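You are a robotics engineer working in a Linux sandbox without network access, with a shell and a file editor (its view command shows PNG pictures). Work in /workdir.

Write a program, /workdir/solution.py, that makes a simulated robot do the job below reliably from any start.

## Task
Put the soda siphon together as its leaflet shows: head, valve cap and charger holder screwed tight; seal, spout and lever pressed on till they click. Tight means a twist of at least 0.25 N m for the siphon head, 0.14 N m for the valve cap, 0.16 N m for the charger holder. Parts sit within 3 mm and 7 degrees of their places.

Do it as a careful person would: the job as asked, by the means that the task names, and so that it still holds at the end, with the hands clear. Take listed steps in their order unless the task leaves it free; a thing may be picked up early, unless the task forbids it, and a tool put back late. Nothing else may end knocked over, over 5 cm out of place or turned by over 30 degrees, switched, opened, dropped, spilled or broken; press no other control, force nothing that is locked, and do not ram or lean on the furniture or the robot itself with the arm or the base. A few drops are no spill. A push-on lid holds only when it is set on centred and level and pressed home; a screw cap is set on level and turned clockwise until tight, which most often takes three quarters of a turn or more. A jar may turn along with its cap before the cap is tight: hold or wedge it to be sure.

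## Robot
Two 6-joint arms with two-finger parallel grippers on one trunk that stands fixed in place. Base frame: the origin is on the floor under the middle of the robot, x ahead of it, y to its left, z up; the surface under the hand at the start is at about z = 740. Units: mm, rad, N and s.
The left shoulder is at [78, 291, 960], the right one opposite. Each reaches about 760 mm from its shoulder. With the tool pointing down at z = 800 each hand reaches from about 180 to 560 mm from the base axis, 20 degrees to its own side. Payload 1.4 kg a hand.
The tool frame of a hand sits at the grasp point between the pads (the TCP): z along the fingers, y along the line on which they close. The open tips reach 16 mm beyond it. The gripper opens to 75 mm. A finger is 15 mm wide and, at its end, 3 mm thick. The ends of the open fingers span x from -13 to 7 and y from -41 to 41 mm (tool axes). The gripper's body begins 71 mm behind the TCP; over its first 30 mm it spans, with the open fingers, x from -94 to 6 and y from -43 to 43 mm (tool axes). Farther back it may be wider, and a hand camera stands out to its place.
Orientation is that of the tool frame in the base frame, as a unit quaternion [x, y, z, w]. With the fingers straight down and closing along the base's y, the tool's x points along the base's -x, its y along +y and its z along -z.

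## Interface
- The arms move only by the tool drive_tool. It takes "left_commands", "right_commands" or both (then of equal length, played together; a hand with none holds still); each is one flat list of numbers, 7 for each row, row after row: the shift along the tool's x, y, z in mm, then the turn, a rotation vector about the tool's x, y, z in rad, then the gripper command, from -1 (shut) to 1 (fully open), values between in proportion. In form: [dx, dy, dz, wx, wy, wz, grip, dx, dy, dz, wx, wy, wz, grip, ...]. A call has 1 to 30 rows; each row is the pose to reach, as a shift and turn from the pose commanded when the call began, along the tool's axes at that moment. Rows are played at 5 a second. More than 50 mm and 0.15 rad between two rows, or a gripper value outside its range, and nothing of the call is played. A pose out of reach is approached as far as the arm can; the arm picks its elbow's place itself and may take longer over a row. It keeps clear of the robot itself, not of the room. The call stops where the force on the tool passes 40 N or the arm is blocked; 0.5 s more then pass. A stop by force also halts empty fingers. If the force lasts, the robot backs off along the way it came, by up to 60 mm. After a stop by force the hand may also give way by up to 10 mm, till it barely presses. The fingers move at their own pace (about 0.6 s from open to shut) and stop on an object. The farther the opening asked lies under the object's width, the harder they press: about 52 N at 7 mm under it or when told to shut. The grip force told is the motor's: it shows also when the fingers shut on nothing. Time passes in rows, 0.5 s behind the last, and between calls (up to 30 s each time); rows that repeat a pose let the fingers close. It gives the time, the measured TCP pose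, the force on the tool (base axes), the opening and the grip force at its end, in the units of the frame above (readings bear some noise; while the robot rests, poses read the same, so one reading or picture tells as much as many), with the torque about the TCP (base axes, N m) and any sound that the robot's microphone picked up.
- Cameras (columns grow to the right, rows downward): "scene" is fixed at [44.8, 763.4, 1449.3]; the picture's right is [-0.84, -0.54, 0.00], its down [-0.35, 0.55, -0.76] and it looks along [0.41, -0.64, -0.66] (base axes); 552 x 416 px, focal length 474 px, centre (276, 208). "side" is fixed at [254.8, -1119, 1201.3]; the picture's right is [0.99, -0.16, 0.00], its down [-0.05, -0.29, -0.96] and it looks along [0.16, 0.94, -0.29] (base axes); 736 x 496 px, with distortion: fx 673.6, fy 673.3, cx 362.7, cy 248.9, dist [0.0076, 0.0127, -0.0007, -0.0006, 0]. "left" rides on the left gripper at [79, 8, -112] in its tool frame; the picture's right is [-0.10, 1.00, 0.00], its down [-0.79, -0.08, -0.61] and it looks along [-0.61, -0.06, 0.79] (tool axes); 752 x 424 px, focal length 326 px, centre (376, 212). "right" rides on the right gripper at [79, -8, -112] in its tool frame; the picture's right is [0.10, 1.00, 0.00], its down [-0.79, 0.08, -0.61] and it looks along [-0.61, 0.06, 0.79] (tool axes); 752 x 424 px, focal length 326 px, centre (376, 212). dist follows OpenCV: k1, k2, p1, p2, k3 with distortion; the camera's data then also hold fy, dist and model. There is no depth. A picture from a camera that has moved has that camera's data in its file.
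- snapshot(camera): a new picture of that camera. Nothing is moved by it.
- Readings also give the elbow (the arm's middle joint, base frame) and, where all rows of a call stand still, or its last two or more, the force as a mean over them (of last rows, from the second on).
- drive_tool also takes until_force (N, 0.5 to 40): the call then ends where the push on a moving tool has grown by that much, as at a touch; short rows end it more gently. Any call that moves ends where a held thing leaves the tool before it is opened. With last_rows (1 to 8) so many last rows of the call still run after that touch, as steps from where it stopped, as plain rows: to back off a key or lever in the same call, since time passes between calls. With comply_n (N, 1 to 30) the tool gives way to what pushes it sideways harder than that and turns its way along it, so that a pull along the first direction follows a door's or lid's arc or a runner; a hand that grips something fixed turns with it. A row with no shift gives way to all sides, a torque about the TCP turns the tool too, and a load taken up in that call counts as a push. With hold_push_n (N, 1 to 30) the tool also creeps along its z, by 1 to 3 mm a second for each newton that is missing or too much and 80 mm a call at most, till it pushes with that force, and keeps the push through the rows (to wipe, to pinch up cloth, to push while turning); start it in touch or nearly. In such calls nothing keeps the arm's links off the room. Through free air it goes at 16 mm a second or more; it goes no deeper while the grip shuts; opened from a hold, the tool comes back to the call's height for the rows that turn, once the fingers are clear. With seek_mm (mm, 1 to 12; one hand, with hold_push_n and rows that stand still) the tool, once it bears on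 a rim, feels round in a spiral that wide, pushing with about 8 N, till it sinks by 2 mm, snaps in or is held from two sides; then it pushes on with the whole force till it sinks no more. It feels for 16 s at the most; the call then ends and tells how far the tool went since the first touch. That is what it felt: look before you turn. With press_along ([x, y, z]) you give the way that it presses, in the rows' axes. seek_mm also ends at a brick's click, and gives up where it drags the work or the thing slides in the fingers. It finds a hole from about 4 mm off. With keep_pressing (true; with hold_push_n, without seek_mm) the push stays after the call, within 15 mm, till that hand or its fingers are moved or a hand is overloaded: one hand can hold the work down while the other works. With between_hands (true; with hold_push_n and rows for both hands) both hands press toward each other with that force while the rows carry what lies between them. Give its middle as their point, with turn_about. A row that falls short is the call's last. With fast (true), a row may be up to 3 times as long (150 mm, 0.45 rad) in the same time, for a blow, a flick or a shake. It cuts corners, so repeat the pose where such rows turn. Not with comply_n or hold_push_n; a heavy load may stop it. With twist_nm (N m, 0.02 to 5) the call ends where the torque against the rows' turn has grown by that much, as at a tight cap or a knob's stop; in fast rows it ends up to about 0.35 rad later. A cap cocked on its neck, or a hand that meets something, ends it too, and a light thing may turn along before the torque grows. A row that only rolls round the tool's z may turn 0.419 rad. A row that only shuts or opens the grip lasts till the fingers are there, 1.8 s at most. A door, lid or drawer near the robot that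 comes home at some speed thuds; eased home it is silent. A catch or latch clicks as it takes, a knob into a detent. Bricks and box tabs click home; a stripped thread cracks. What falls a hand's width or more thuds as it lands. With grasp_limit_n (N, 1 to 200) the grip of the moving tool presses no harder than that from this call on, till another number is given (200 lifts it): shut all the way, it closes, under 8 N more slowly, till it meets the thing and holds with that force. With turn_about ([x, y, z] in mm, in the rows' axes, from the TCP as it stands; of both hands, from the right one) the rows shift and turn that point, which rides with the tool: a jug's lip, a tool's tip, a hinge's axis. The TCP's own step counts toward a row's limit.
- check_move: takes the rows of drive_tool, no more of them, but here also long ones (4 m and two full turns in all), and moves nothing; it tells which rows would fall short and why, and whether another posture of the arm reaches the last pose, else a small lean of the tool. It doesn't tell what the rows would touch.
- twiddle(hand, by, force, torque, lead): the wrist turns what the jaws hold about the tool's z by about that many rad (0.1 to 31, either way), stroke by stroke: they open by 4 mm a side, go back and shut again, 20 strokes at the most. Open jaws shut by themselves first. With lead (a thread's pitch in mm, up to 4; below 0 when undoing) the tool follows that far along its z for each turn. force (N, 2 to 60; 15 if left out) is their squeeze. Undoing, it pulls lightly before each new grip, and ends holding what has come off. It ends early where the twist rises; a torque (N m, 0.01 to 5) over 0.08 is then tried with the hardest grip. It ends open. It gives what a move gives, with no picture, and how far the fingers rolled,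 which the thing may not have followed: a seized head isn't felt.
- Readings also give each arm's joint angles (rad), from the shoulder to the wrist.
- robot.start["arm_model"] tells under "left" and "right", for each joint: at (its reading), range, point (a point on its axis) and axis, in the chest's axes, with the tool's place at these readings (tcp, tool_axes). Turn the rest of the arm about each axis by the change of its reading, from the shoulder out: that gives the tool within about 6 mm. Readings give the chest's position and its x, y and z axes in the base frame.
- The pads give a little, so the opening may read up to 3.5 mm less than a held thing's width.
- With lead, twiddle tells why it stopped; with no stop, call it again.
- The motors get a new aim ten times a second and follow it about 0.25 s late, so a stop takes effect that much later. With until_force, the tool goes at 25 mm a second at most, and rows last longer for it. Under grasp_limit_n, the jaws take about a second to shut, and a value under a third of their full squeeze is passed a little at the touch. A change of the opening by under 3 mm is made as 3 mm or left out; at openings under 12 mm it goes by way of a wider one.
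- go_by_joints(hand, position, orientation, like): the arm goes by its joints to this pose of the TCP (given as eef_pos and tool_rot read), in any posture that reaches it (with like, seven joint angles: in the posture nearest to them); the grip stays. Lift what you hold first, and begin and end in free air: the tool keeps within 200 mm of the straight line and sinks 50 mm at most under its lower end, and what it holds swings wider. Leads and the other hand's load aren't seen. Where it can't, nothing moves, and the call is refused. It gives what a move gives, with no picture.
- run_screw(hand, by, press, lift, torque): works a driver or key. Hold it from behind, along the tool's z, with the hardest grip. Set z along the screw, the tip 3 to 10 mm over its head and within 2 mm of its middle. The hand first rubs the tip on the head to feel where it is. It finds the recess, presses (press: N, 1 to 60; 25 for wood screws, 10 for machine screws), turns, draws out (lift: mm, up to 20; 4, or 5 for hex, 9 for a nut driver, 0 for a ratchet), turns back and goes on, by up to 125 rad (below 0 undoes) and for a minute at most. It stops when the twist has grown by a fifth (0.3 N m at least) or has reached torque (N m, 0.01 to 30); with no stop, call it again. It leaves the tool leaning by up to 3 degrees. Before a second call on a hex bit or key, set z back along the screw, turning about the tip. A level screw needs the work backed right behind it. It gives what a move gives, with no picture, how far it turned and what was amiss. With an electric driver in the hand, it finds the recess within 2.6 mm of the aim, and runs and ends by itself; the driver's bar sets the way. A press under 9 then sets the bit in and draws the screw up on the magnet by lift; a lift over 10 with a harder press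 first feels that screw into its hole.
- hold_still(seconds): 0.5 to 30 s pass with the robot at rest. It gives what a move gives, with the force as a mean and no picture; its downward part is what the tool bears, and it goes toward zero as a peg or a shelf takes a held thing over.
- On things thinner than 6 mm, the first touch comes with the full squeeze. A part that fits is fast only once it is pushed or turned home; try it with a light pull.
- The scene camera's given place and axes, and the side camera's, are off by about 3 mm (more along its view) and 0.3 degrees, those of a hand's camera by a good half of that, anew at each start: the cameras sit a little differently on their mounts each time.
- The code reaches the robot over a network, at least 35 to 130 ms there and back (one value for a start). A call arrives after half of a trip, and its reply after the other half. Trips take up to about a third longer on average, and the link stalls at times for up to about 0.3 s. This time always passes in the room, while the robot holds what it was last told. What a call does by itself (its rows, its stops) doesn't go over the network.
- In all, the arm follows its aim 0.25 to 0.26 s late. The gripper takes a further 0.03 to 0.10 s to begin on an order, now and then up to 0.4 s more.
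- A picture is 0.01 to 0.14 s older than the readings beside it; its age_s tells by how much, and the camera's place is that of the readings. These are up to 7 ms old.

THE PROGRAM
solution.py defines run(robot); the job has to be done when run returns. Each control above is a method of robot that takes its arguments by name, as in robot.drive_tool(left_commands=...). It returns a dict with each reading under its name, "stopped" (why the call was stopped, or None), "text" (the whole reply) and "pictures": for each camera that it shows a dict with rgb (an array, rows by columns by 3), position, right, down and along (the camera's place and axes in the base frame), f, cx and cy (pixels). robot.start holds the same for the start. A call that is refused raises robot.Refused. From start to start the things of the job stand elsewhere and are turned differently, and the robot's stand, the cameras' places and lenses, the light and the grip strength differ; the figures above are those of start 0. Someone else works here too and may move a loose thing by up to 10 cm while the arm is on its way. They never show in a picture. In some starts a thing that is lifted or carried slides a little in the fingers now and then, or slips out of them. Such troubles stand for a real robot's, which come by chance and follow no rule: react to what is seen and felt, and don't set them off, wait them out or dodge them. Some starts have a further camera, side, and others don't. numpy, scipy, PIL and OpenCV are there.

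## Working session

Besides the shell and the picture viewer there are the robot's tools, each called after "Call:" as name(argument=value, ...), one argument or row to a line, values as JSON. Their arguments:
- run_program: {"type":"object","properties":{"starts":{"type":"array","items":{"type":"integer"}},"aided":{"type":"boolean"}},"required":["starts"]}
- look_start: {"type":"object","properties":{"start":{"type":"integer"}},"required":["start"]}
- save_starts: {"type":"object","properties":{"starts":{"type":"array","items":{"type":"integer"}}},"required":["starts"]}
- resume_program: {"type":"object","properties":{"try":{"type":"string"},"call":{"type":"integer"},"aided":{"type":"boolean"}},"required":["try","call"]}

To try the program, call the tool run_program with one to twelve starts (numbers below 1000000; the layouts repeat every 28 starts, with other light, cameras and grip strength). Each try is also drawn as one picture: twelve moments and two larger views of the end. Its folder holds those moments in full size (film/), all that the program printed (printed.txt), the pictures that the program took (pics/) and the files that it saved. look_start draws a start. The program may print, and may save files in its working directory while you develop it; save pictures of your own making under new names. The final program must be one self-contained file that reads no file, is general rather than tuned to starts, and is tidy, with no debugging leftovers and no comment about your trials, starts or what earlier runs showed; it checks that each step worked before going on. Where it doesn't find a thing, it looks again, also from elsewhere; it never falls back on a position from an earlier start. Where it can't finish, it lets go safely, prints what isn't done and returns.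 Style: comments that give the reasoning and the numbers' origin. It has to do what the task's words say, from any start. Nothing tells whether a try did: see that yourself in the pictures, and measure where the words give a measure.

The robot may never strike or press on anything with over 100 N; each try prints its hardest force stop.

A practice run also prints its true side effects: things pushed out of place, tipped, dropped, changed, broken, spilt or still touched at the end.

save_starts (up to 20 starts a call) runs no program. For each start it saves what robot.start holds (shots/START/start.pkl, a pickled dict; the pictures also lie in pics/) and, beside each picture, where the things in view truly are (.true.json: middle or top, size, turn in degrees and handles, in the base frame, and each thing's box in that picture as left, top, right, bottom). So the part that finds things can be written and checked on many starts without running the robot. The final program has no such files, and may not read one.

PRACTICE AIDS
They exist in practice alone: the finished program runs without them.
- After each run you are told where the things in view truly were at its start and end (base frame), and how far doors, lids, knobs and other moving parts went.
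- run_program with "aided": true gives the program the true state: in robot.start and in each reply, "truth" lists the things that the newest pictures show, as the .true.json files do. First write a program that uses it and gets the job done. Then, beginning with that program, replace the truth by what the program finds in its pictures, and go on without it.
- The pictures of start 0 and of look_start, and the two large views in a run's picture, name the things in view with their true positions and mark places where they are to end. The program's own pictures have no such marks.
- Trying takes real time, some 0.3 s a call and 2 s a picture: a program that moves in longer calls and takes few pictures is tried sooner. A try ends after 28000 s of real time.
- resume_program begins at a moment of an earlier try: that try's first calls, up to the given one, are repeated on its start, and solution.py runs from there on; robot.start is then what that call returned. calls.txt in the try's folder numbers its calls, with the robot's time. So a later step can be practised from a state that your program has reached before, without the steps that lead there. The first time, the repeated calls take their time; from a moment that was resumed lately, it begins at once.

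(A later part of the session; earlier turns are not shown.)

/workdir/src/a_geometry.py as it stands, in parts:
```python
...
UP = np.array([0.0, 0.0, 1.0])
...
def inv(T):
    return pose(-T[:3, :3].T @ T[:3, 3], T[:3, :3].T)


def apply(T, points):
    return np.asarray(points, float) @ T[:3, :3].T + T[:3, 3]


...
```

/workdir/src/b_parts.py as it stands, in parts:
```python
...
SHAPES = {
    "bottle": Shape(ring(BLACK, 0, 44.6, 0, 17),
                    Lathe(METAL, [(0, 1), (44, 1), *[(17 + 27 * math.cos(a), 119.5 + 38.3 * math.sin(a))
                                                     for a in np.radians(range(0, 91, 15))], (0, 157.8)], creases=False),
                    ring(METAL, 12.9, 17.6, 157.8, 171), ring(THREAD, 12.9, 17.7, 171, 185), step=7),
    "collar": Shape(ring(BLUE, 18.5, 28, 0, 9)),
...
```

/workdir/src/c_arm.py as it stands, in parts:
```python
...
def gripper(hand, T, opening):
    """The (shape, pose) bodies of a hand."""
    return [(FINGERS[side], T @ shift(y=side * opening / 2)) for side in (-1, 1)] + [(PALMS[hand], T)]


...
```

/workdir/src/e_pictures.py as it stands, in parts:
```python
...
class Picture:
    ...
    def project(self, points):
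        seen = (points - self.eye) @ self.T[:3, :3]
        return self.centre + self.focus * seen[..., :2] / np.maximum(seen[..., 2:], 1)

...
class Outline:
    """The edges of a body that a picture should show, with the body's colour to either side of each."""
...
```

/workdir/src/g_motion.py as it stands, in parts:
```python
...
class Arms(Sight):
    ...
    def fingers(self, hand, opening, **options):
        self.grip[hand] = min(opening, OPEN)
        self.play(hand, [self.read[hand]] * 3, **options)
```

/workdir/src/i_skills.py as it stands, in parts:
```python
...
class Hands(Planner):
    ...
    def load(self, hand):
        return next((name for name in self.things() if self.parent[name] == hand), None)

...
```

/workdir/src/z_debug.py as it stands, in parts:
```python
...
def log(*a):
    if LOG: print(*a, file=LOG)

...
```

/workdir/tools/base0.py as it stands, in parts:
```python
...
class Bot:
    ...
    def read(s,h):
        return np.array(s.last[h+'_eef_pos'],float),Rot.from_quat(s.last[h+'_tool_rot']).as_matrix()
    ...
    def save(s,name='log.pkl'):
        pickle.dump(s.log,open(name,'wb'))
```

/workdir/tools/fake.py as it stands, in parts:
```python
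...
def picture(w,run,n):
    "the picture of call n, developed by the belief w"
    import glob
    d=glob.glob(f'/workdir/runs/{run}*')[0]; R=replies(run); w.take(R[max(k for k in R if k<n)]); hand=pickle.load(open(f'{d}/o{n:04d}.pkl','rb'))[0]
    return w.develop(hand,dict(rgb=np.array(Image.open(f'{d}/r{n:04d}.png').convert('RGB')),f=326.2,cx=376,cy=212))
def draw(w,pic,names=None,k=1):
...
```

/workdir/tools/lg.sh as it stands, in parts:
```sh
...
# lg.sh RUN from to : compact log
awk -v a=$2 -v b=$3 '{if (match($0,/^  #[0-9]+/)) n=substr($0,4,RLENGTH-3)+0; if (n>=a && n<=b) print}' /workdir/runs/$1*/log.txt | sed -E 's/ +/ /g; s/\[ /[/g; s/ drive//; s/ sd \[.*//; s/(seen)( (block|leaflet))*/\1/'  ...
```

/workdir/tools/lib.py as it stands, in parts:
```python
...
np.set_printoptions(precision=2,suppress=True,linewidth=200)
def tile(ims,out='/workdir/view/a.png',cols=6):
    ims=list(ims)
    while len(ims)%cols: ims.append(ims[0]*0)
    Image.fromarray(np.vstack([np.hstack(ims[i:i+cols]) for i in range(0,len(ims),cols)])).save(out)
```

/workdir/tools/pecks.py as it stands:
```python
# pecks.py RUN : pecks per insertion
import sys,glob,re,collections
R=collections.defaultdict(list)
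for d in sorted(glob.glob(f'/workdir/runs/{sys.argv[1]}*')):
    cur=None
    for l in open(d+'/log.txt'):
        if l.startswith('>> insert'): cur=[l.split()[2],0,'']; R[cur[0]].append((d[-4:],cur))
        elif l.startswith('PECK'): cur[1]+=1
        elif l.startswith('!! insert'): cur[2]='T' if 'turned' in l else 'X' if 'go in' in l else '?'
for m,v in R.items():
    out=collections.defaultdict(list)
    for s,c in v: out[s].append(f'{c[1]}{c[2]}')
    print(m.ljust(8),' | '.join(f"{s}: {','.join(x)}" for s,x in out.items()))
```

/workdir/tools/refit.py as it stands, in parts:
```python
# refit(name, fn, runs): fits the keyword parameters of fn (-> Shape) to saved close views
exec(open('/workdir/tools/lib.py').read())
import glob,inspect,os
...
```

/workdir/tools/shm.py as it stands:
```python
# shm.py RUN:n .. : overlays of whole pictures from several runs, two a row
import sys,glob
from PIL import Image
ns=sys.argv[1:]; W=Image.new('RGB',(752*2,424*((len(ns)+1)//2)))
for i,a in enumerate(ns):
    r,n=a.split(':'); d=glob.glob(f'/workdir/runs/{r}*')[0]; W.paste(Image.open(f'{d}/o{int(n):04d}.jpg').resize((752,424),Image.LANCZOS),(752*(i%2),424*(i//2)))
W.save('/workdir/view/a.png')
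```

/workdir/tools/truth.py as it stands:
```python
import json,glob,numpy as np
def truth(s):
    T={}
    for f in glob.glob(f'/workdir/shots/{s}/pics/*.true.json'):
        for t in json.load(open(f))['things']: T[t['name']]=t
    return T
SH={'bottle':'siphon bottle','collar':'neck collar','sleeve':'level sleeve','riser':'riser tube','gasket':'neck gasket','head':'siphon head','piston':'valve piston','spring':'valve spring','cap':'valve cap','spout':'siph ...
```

```bash
cd /workdir; pkill -f "sleep 15"; pkill -f mem.log; sort -k3 -n -r /tmp/mem.log | head -3; wc -l /tmp/mem.log; python tools/pecks.py 045
```

```text
1798547264 used 3005 avail 978 23 15 288 15 301 15 306 15 310 15 314 15 307 15 301 15 311 15 296 15 290 
1798547234 used 2902 avail 1082 23 15 288 15 301 15 306 15 310 15 313 15 307 15 284 15 290 15 236 15 236 
1798547295 used 2901 avail 1082 23 15 285 15 301 15 306 15 310 15 289 15 308 15 301 15 311 15 301 15 301 
464 /tmp/mem.log
collar   2884: 4 | 2886: 1 | 2888: 2 | 2889: 11 | 2890: 2 | 2891: 1 | 2892: 6 | 2893: 1 | 2894: 5T,1
sleeve   2884: 2 | 2886: 1 | 2888: 2 | 2889: 1 | 2890: 11 | 2891: 1 | 2892: 11 | 2893: 15T,0T,1 | 2894: 5T
riser    2884: 2 | 2886: 1 | 2888: 2 | 2889: 1 | 2890: 1 | 2891: 2 | 2892: 1 | 2893: 2
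gasket   2884: 1 | 2886: 1 | 2888: 1 | 2889: 1 | 2890: 5 | 2891: 1 | 2892: 2,1,1 | 2893: 1
head     2884: 1 | 2886: 6 | 2888: 6T,0T,20X | 2889: 7 | 2890: 5T,0T,9 | 2891: 5 | 2892: 1 | 2893: 1
piston   2884: 1 | 2886: 1 | 2889: 1 | 2890: 1 | 2891: 1 | 2893: 1
spring   2884: 2 | 2886: 13 | 2889: 11 | 2890: 0?,1 | 2891: 18 | 2893: 11
cap      2884: 20X,1 | 2886: 12 | 2890: 1 | 2891: 20X,20X,20X,1 | 2893: 20X,5T,0T,0T,20X
spout    2884: 0? | 2886: 1 | 2890: 1
seal     2886: 1,20X,1 | 2890: 1
charger  2886: 4 | 2890: 6
holder   2886: 6 | 2890: 1
lever    2886: 6
```

```bash
cd /workdir; awk 'NF>8{l=$1} NR==1{f=$1} END{print (l-f)/60}' /tmp/mem.log; for s in 2884 2886 2890 2893; do echo == $s; grep -E '^(>>|<<|!!|PECK)|look.*(SPRING|spring)' runs/045_start$s/log.txt | sed -E 's/ +/ /g; s/ sd \[.*//' | awk '/mount spring/{p=1} /mount cap/{p=0} p' | cut -c1-150 | head -34; done
```

```text
77.1333
== 2884
>> mount spring
>> orient spring
>> pick spring
 #529 look l seen blo SPRING 
 #531 look l seen blo SPRING 
 #535 look l seen blo SPRING | spring rel [ 179.53 -46.7 -197.38 -0.76 -0.98]
>> carry spring
>> insert spring
 #541 look l seen HEAD sea SPRING | spring rel [ 1.9 0.73 39.57 1.97 -0.79]
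 #542 look r seen HEAD hol | spring rel [ 1.89 0.75 39.6 2.08 -0.84]
 #545 look l seen HEAD sea SPRING | spring rel [ 1.99 -0.52 31.61 -0.6 0.6 ]
 #546 look r seen HEAD hol | spring rel [ 1.99 -0.52 31.61 -0.57 0.6 ]
PECK spring False aim [0. 0.] from [ 0.66 0.19 30.35 -0.12 0.34] to [ 2.35 -0.81 27.61 -0.98 0.67]
PECK spring True aim [-0.18 0.17] from [-0.35 0.25 29.52 0.52 0.02] to [-0.39 0.27 15.72 0.98 -0.19]
 #566 look l seen HEAD sea cap SPRING | spring rel [ 1.48 0.11 14.81 1.7 1.27]
 #567 look r seen HEAD hol | spring rel [ 1.37 0.16 14.84 1.73 1.26]
>> release spring
>> sits spring
<< sits True False
<< release spring [ 0. -0. 0. 0. 0.] yaw -111.4 {'spring': ([407.0, 180.0, 979.0], [973.0, 986.0], 0, -8.0), 'head': ([416.0, 188.0, 942.0], [911.0, 9
== 2886
>> mount spring
>> orient spring
>> pick spring
 #524 look l seen SPRING 
 #526 look l seen hol SPRING 
 #531 look l seen hol sea SPRING | spring rel [ 127.81 53.33 -195.99 0.43 -0.07]
>> carry spring
>> insert spring
 #536 look l seen HEAD hol sea cap lev SPRING | spring rel [ 1.33 -2.37 41.07 1.23 0.14]
 #537 look r seen HEAD blo cap | spring rel [ 1.25 -2.36 41.17 1.23 0.09]
 #540 look l seen HEAD hol sea cap lev SPRING | spring rel [ 0.45 0.01 32.21 0.32 -0.31]
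 #541 look r seen HEAD blo cap | spring rel [ 0.42 0.03 32.24 0.33 -0.32]
PECK spring False aim [0. 0.] from [ 0.26 -0.17 30.4 -0.05 0.05] to [ 2.89 -0.91 24.27 -1.19 0.66]
PECK spring False aim [-0.18 0.17] from [-0.41 0.48 26.86 0.61 -0.28] to [ 1.33 -1.78 23.81 -0.05 0.02]
PECK spring False aim [ 0.03 -0.35] from [-0.02 -0.24 25.96 0.71 -0.31] to [ 4.37 -2.46 23.71 -0.67 0.35]
PECK spring False aim [0.26 0.34] from [ 0.17 0.78 26.12 1.7 -0.69] to [ 6.8 -4.17 23.82 -0.08 0.28]
PECK spring False aim [-0.49 -0.09] from [-1.36 0.25 26.14 1.9 -0.8 ] to [ 1.33 -1.56 23.99 1.07 -0.31]
 #579 look l seen HEAD hol sea cap lev SPRING | spring rel [ 0.81 -1.19 24.66 0.37 0.16]
 #580 look r seen HEAD blo cap | spring rel [ 0.76 -1.15 24.75 0.4 0.14]
PECK spring False aim [ 0.47 -0.3 ] from [ 0.89 -0.42 26.89 0.57 -0.18] to [ 2.53 -1.01 23.96 -0.18 0.17]
PECK spring False aim [-0.16 0.59] from [-0.36 0.91 26.77 0.87 -0.38] to [ 1.92 -0.64 23.94 0.05 0.07]
PECK spring False aim [-0.31 -0.59] from [-0.63 -0.28 26.41 0.97 -0.47] to [ 6.05 -3.01 23.94 -0.8 0.46]
PECK spring False aim [0.66 0.24] from [ 0.57 0.16 26.8 1.7 -0.91] to [ 5.73 -2.25 23.92 0.26 -0.1 ]
PECK spring False aim [-0.69 0.29] from [-0.37 0.42 26.67 1.71 -0.92] to [ 3.46 -2.35 24.13 0.46 -0.21]
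 #624 look l seen HEAD hol sea cap lev SPRING | spring rel [-1.19 1.05 24.1 1.14 -0.42]
 #625 look r seen HEAD blo | spring rel [-1.24 1.08 24.17 1.16 -0.44]
PECK spring False aim [ 0.33 -0.72] from [-0.2 -0.24 26.44 0.96 -0.29] to [ 8.19 -4.58 23.6 -1.02 0.71]
PECK spring False aim [0.25 0.79] from [ 0.42 0.87 25.94 1.6 -0.67] to [ 1.25 0.23 23.11 1.19 -0.44]
PECK spring True aim [-0.75 -0.43] from [-1.16 -0.32 25.34 0.45 -0.36] to [-0.32 -0.65 11.93 0.75 -0.57]
 #655 look l seen HEAD hol sea cap lev | spring rel [-0.04 -0.32 12.14 0.82 -0.5 ]
 #656 look r seen HEAD blo | spring rel [-0.09 -0.28 12.2 0.84 -0.52]
>> release spring
>> sits spring
<< sits True False
== 2890
>> mount spring
>> orient spring
>> pick spring
!! pick the right arm was held back
!! mount the right arm was held back
>> back_off
>> recover
>> mount spring
>> orient spring
>> pick spring
 #795 look r seen cap SPRING 
 #797 look r seen SPRING 
 #805 look r seen SPRING | spring rel [ 62.35 82.21 -195.54 0.85 -0.53]
>> carry spring
>> insert spring
 #813 look r seen sea SPRING | MISSED HEAD cap | spring rel [-0.64 3.03 46.29 0.57 -0.29]
 #814 look l seen SPRING | MISSED HEAD | spring rel [ 0.08 3.45 44.42 0.57 -0.33]
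 #815 look r seen sea cap SPRING | MISSED HEAD | spring rel [-1.09 3.61 47.65 1.81 -0.31]
 #816 look l seen SPRING | MISSED HEAD | spring rel [-1.16 2.95 45.95 2.89 2.04]
!! insert the bottle isn't where it was
!! mount the bottle isn't where it was
>> back_off
>> recover
>> seek bottle
>> inspect bottle
 #823 look l seen hol sea cap | MISSED lev | spring rel [ -29.85 -313.7 55.24 -35.31 23.3 ]
 #826 look l seen lev | spring rel [ -29.86 -313.68 55.2 -35.35 23.29]
 #823 look l seen HEAD BOTTLE sea cap | spring rel [ -38.98 -318.47 55.63 -35.36 23.28]
 #826 look l seen HEAD lev | spring rel [ -39.33 -318.33 55.72 -35.38 23.25]
>> mount spring
>> set_down spring
!! set_down the spring can't be set down
!! mount the spring can't be set down
>> back_off
== 2893
>> mount spring
>> orient spring
>> pick spring
 #703 look r seen sea SPRING 
 #705 look r seen sea SPRING 
 #711 look r seen SPRING | spring rel [ 1.65 364.43 -197.06 -0.9 -0.59]
>> carry spring
>> insert spring
 #717 look r seen HEAD sea lev SPRING | spring rel [ 0.73 -0.64 38.97 1.17 0.67]
 #718 look l seen HEAD | spring rel [ 0.72 -0.64 38.98 1.17 0.68]
 #721 look r seen HEAD sea lev SPRING | spring rel [ 0.55 0.68 30.81 -0.09 0.02]
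 #722 look l seen HEAD | spring rel [ 0.54 0.67 30.82 -0.08 0.02]
PECK spring False aim [0. 0.] from [-0.14 -0.1 30.41 -0.19 -0.01] to [ 4.06 0.81 24.02 -1.39 -0.33]
PECK spring False aim [-0.18 0.17] from [-0.14 -0. 26.15 0.63 0.19] to [ 2.78 0.46 23.56 -0.37 -0.09]
PECK spring False aim [ 0.03 -0.35] from [-0.4 -0.36 25.86 0.76 0.2 ] to [ 2.14 -0.09 23.38 -0.01 -0.06]
PECK spring False aim [0.26 0.34] from [ 0.64 0.48 26.24 0.88 0.21] to [ 1.07 -0.02 23.09 0.42 0.14]
PECK spring False aim [-0.49 -0.09] from [-1.1 -0.02 25.54 0.66 0.19] to [ 0.32 -0.36 22.99 0.23 -0.02]
 #765 look r seen HEAD sea lev SPRING | spring rel [ 0.37 0.7 23.97 -0.23 -0.38]
 #766 look l seen HEAD | spring rel [ 0.32 0.68 24.07 -0.16 -0.37]
PECK spring False aim [ 0.47 -0.3 ] from [ 0.38 -0.19 24.8 0.29 -0.22] to [ 1.53 0.37 22.71 -0.61 -0.34]
PECK spring False aim [-0.16 0.59] from [-0.43 0.23 25.36 0.71 0.25] to [-0.65 1.09 22.03 0.25 0.17]
PECK spring False aim [-0.31 -0.59] from [ 0.35 -0.88 24.22 0.37 0.13] to [ 0.9 0.22 21.73 -0.75 -0.12]
PECK spring False aim [0.66 0.24] from [ 0.41 0.19 23.72 1.29 0.4 ] to [ 1.82 0.44 21.87 0.63 0.19]
PECK spring False aim [-0.69 0.29] from [-1.07 0.4 24.24 0.75 0.2 ] to [ 0.98 1.12 21.9 -0.03 0. ]
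 #812 look r seen HEAD sea lev SPRING | spring rel [ 1.66 1.18 22.75 -2.55 -0.99]
 #813 look l seen HEAD | spring rel [ 1.62 1.17 22.81 -2.52 -0.97]
PECK spring True aim [ 0.33 -0.72] from [-0.07 -1.03 24.07 0.39 -0.14] to [ 0.03 -1.02 12.23 0.75 -0.09]
 #826 look r seen HEAD sea lev SPRING | spring rel [ 0.05 -0.76 12.25 -1.15 -0.51]
 #827 look l seen HEAD | spring rel [ 0.02 -0.77 12.29 -1.12 -0.5 ]
>> release spring
>> sits spring
<< sits True False
<< release spring [ 0. 0. -0. 0. 0.] yaw 111.1 {'spring': ([327.0, -233.0, 979.0], [973.0, 986.0], 0, -95.0), 'head': ([334.0, -243.0, 942.0], [911.0,
```

```bash
cd /workdir; cat > tools/zm.py <<'E'
# zm.py part mm RUN:n .. : raw zoomed crops round a part (believed outline dotted), 5 a row
exec(open('/workdir/tools/lib.py').read())
import glob
part,size=sys.argv[1],float(sys.argv[2]); ims=[]; K=300; dots='-d' in sys.argv
for a in [a for a in sys.argv[3:] if ':' in a]:
  r,ns=a.split(':'); d=glob.glob(f'/workdir/runs/*{r}*')[-1] if '_' not in r else glob.glob(f'/workdir/runs/{r}*')[0]
  for n in map(int,ns.split(',')):
    hand,T,P,G,seen=pickle.load(open(f'{d}/o{n:04d}.pkl','rb'))[:5]
    pic=Picture(dict(rgb=np.array(Image.open(f'{d}/r{n:04d}.png').convert('RGB')),f=326.2,cx=376,cy=212),T)
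    m,_,z=part.partition('@'); W=apply(P[m],(0,0,float(z)) if z else SHAPES[m].middle); c=pic.project(W); k=K/size*apply(inv(T),W)[2]/326
    up=pic.project(W+UP)-c; ang=math.atan2(up[0],-up[1]); R=k*np.array([[math.cos(ang),math.sin(ang)],[-math.sin(ang),math.cos(ang)]]); M=np.c_[R,K/2-R@c]
    im=cv2.warpAffine(pic.rgb,M,(K,K),flags=cv2.INTER_CUBIC); im=(255*(im/255.)**.75).astype(np.uint8)
    if dots:
        others=[(SHAPES[o],P[o]) for o in P if o!=m]+[b for h in G for b in gripper(h,*G[h])]
        for q in Outline(pic,SHAPES[m],P[m],others).uv@R.T+M[:,2]: cv2.circle(im,(int(q[0]*16),int(q[1]*16)),14,(255,0,255),-1,cv2.LINE_AA,4)
    cv2.putText(im,f'{d[-4:]}:{n}{hand[0]} {seen.get(m)}',(3,14),0,.5,(255,255,0),1); ims.append(im)
ims+=[np.zeros_like(ims[0])]*(-len(ims)%5 if len(ims)>5 else 0)
Image.fromarray(np.vstack([np.hstack(ims[i:i+5]) for i in range(0,len(ims),5)])).save('/workdir/view/a.png')
E
cat tools/lib.py; export OPENBLAS_NUM_THREADS=1; rm -f view/a.png; grep -n -A8 '>> release spring' runs/045_start2884/log.txt | cut -c1-100;  python tools/zm.py head@72 70 045_start2884:545,546,566,567,572 045_start2886:579,580,655,656,661 045_start2893:765,766,826,827,832
```

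```text
# loads the program's modules (src/a_*.py ...) into the caller's globals
import glob as _g, sys, pickle, time
sys.path.insert(0,'/workdir/tools')
for _f in sorted(_g.glob('/workdir/src/[a-y]_*.py')): exec(compile(open(_f).read(),_f,'exec'))
from PIL import Image
from truth import SH
np.set_printoptions(precision=2,suppress=True,linewidth=200)
def tile(ims,out='/workdir/view/a.png',cols=6):
    ims=list(ims)
    while len(ims)%cols: ims.append(ims[0]*0)
    Image.fromarray(np.vstack([np.hstack(ims[i:i+cols]) for i in range(0,len(ims),cols)])).save(out)
664:>> release spring
665-  #568 964.3 drive l n3 [ 0.    0.    0.    0.    0.    0.   -0.53]  -> [409.4, 180.8, 990.8] F 
666-  #569 965.7 drive l n4 [  0.14   1.1  -34.98   0.     0.     0.    -0.53]  -> [388.0, 194.9, 10
667->> sits spring
668-  #570 look l seen HEAD sea 
669-  #571 look r seen HEAD hol 
670-<< sits True False
671-<< release spring [ 0. -0.  0.  0.  0.] yaw -111.4 {'spring': ([407.0, 180.0, 979.0], [973.0, 98
672-CHECKPOINT 571_mount_cap 571Traceback (most recent call last):
  File "/workdir/tools/zm.py", line 8, in <module>
    hand,T,P,G,seen=pickle.load(open(f'{d}/o{n:04d}.pkl','rb'))[:5]
                                ~~~~^^^^^^^^^^^^^^^^^^^^^^^^^^
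FileNotFoundError: [Errno 2] No such file or directory: '/workdir/runs/045_start2884/o0572.pkl'
```

```bash
cd /workdir; export OPENBLAS_NUM_THREADS=1; rm -f view/a.png; python tools/zm.py head@72 70 045_start2884:545,546,566,567,571 045_start2886:579,580,655,656,660 045_start2893:765,766,826,827,831
```

```text
(no output)
```

View /workdir/view/a.png

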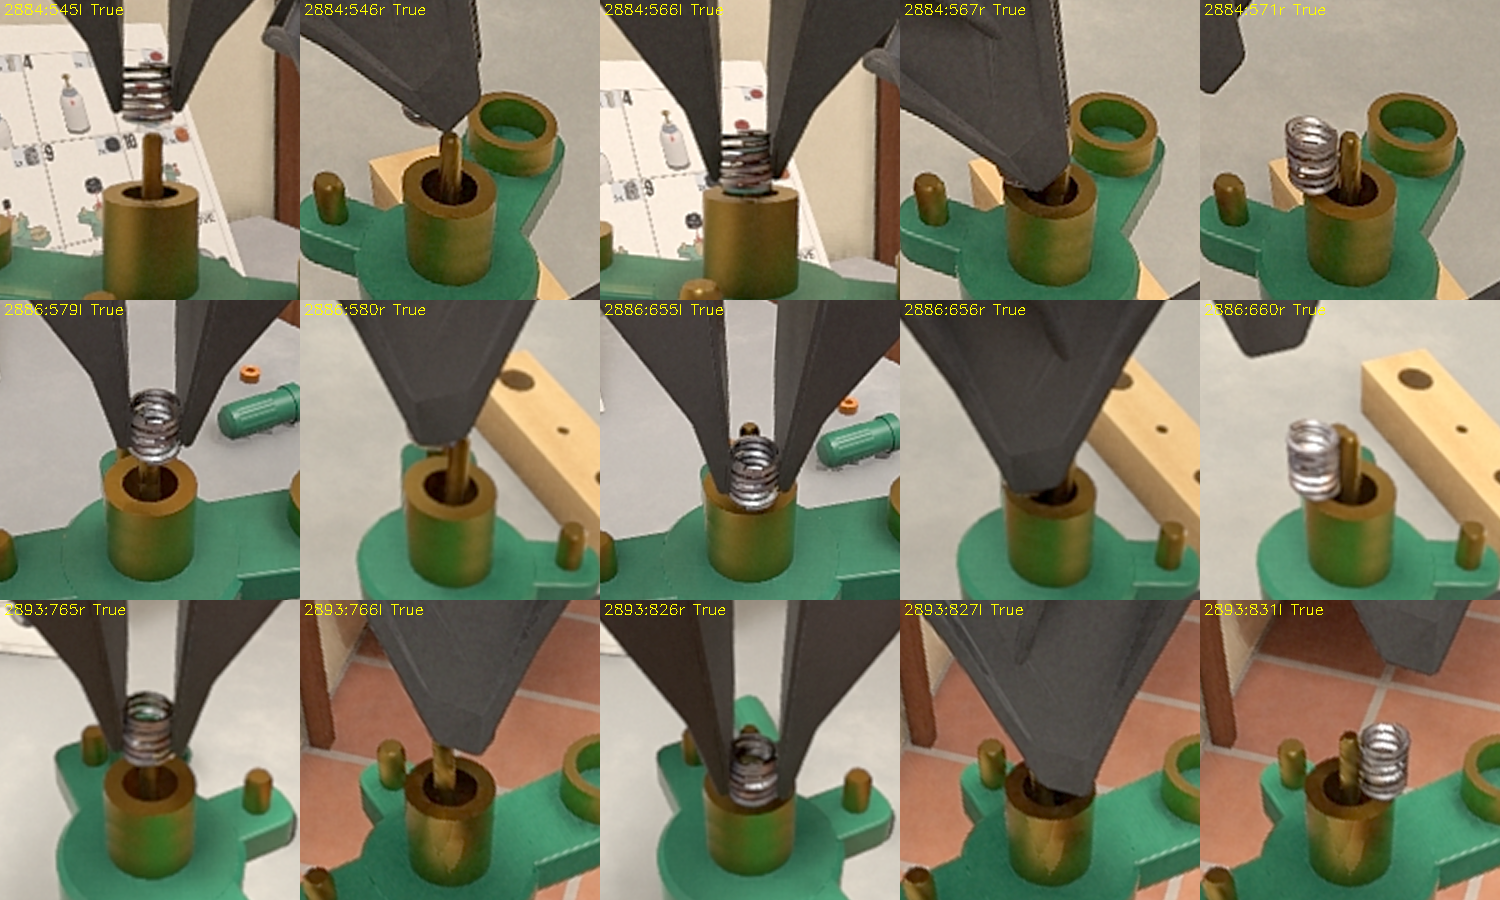

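```bash
cd /workdir; cat > tools/st.sh <<'E'
#!/bin/bash
# st.sh RUN 'from pattern' 'to pattern' [lines] : steps, pecks and looks
grep -E '^(>>|<<|!!|PECK)|look|heard|stopped' runs/$1*/log.txt | sed -E 's/ +/ /g; s/\[ /[/g; s/ sd \[.*//; s/ (blo|lea|hol|sea|cap|lev|pis|col|hea|ris|gas)\b//g; s/aim \[[^]]*\] //' | awk -v a="$2" -v b="$3" '$0~a{p=1} $0~b{p=0} p' | cut -c1-${5:-140} | head -${4:-40}
E
chmod +x tools/st.sh; tools/st.sh 045_start2888 'mount head' 'zzz' 75;  echo; tools/st.sh 045_start2894 'mount sleeve' 'seek sleeve' 30
```

```text
>> mount head
>> orient head
>> pick head
 #328 look l seen HEAD 
 #330 look l seen HEAD 
 #335 look l seen HEAD | head rel [150.56 78.42 -153.73 1.95 -1.26]
>> carry head
>> insert head
 #343 look l seen HEAD BOTTLE | head rel [-0.64 1.39 43.26 0.47 -0.41]
 #344 look r seen HEAD BOTTLE | head rel [-0.44 0.76 43.28 0.55 -0.24]
 #347 look l seen HEAD BOTTLE | head rel [0.08 0.14 31.62 -0.14 -0.07]
 #348 look r seen HEAD BOTTLE | head rel [0.03 -1.28 31.57 -0.25 0.34]
PECK head False from [1.59 -0.91 31.57 -0.31 0.42] to [1.09 -1.21 13.49 -0.2 0.4 ]
PECK head False from [-0.12 -0.25 16.48 0.09 0.13] to [-0.19 -0.22 12.64 -0.23 0.32]
PECK head False from [-0.6 -0.44 16.14 0.11 0.14] to [0.42 -1.18 12.78 -0.16 0.43]
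PECK head False from [0.13 -0.09 15.47 0.17 -0.33] to [0.66 -0.47 12.38 -0.15 0.08]
PECK head False from [-0.56 0.3 14.84 0.4 -0.45] to [0.32 0.04 12.55 0.14 -0.17]
 #399 look l seen BOTTLE | MISSED HEAD | head rel [2.38 -5.08 10.3 0.46 -0.51]
 #400 look r seen HEAD BOTTLE | head rel [-2.32 -0.46 12.43 1.36 -1.95]
PECK head True from [0.29 -0.02 14.87 0.5 -0.64] to [1.91 -3.59 8.93 -0.21 0.17]
 #411 look l seen | MISSED HEAD | head rel [1.91 -3.59 8.93 -0.21 0.17]
 #412 look r seen BOTTLE | MISSED HEAD | head rel [-3.64 -1.81 8.91 -0.2 0.18]
 #413 look l seen | MISSED HEAD | head rel [-3.64 -1.81 8.91 -0.2 0.18]
 #414 look r seen BOTTLE | MISSED HEAD | head rel [-3.92 -2.46 8.9 -0.2 0.18]
!! insert the head has turned in the fingers
!! mount the head has turned in the fingers
>> back_off
>> recover
>> mount head
>> carry head
>> insert head
 #423 look l seen BOTTLE | MISSED HEAD | head rel [2.11 2.46 40.67 -0.03 -0.04]
 #424 look r seen HEAD BOTTLE | head rel [4.66 -1.74 41.31 -0.14 1.28]
 #427 look l seen BOTTLE | MISSED HEAD | head rel [-0.77 2.97 29.31 0.55 -0.75]
 #428 look r seen BOTTLE | MISSED HEAD | head rel [-0.9 3.09 29.38 0.52 -0.72]
 #429 look l seen BOTTLE | MISSED HEAD | head rel [-0.88 3.11 29.37 0.51 -0.71]
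 #430 look r seen BOTTLE | MISSED HEAD | head rel [-0.93 3.18 29.36 0.5 -0.69]
!! insert the head has turned in the fingers
!! mount the head has turned in the fingers
>> back_off
>> recover
>> mount head
>> set_down head
 #437 look l seen | MISSED HEAD | head rel [9.36 299.4 -143.79 0.74 -0.09]
 #442 look l seen HEAD 
>> orient head
>> pick head
 #448 look r seen HEAD 
 #450 look r seen HEAD 
 #456 look r seen HEAD | head rel [14.27 297.19 -153.02 0.96 0.68]
>> carry head
>> insert head
 #461 look r seen HEAD BOTTLE | head rel [-0.22 -0.28 40.21 0.82 -0.47]
 #462 look l seen HEAD BOTTLE | head rel [-2.69 1.63 39.45 0.68 -0.34]
 #465 look r seen HEAD BOTTLE | head rel [2.12 0.43 33.24 -0.06 -0.76]
 #466 look l seen HEAD BOTTLE | head rel [-0.95 0.13 35.63 0.7 -0.32]
PECK head False from [0.35 0.11 29.88 -0.07 0. ] to [0.21 0.96 27.48 -0.47 -0.55]
PECK head False from [-0.21 -0.08 29.24 -0.24 -0.04] to [-1.19 1.43 26.19 0.16 -0.75]
PECK head False from [0.56 -0.59 28.4 -0.13 0.23] to [-0.46 0.73 26.5 -0.36 -0.21]
PECK head False from [0.15 -0.57 28.66 0.05 0.52] to [-0.15 1.14 26.6 0.05 0.2 ]
PECK head False from [-0.35 -0.48 28.52 -0.22 0.28] to [-1.69 1.2 26.73 -0.43 -0.24]
 #511 look r seen BOTTLE | MISSED HEAD | head rel [1.92 0.18 26.97 0.02 -0.5 ]
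 #512 look l seen HEAD BOTTLE | head rel [0.67 0.54 26.4 0.19 -0.25]
PECK head False from [0.1 -0.58 29.33 0.06 1.12] to [0.19 1.59 25.85 0.43 0.5 ]
PECK head False from [-0.22 -0.16 27.88 -0.18 0.18] to [-0.65 0.99 25.97 -0.33 -0.12]
PECK head False from [0.47 -1.52 28.44 -0.03 0.09] to [-1.21 1.34 25.6 0.12 -0.83]
PECK head False from [1. -0.48 27.98 -0.09 0.53] to [0.94 2.04 26.21 -0.31 -0.14]
PECK head False from [-1.22 -0.33 28.08 -0.38 0.65] to [-1.59 0.14 27.16 -0.42 0.64]
 #559 look r seen BOTTLE | MISSED HEAD | head rel [0.06 -2.56 27.55 0.18 0.3 ]
 #560 look l seen HEAD BOTTLE | head rel [-0.4 -1.87 26.99 0.14 0.39]
PECK head False from [0.01 -0.81 30.05 0.08 0.31] to [-1.12 0.57 26.21 0.55 -0.21]
PECK head False from [0.11 0.47 28.08 -0.16 -0.06] to [0.04 1.06 25.98 -0.53 -0.28]
PECK head False from [-2.23 -0.89 27.85 0.08 -0.04] to [-2.64 0.43 25.78 0.12 -0.84]
PECK head False from [1.33 -0.72 27.81 -0.13 0.87] to [0.96 -0.22 26.68 -0.37 0.66]
PECK head False from [-1.04 0.73 29.72 -0.17 0.47] to [-2.05 1.38 14.22 0.77 -0.07]

>> mount sleeve
>> orient sleeve
>> pick sleeve
 #180 look l seen SLEEVE 
 #182 look l seen SLEEVE 
 #192 look l seen SLEEVE | sleeve rel [177.04 295.81 -106.47 0.42 0.25]
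>> carry sleeve
>> insert sleeve
 #196 look l seen BOTTLE SLEEVE | sleeve rel [-0.88 1.9 71.17 0.19 -0.2 ]
 #197 look r seen BOTTLE SLEEVE | sleeve rel [-0.78 1.44 70.67 0.23 -0.11]
 #200 look l seen BOTTLE SLEEVE | sleeve rel [-0.56 -0.08 59.6 -0.17 -0.22]
 #201 look r seen BOTTLE SLEEVE | sleeve rel [-0.54 -0.3 59.21 -0.1 -0.33]
PECK sleeve False from [0.07 0.31 58.42 0.16 0.07] to [0.91 -0.24 55.28 -0.23 0.55]
PECK sleeve False from [-0. 0.15 57.07 -0.06 -0.09] to [2.84 -4.04 54.18 -0.54 0.95]
PECK sleeve False from [0.13 -0.53 57.02 0.54 -0.87] to [4.04 -7.3 53.21 -0.49 0.79]
PECK sleeve False from [-0.7 0.94 55.49 1.76 -1.99] to [7.84 -13.23 49.65 -0.11 1.01]
PECK sleeve False from [0.79 -1.75 53.17 -0.56 -0.71] to [-8.75 7.76 10.92 1.5 -2.92]
 #251 look l seen | MISSED SLEEVE | sleeve rel [-8.3 5.99 12.2 1.72 -1.23]
 #252 look r seen BOTTLE | sleeve rel [-9.23 5.62 12.2 1.71 -1.22]
 #253 look l seen | MISSED SLEEVE | sleeve rel [-9.25 5.51 12.27 1.71 -1.24]
 #254 look r seen BOTTLE | sleeve rel [-9.25 5.49 12.3 1.71 -1.25]
!! insert the sleeve has turned in the fingers
!! mount the sleeve has turned in the fingers
>> back_off
 #256 415.3 drive l n3 [0. 0. 0. 0. 0. 0. -0.02] -> [336.1, 59.7, 945.6] F [-3.1, 2.0, -1.4] M [0.01, -0.03, -0.01] w 36.7 0.1 ['heard: thud
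>> recover
```

```bash
cd /workdir; export OPENBLAS_NUM_THREADS=1; rm -f view/a.png; python tools/shm.py 045_start2888:347 045_start2888:348 045_start2888:399 045_start2888:400 045_start2888:465 045_start2888:466
```

```text
(no output)
```

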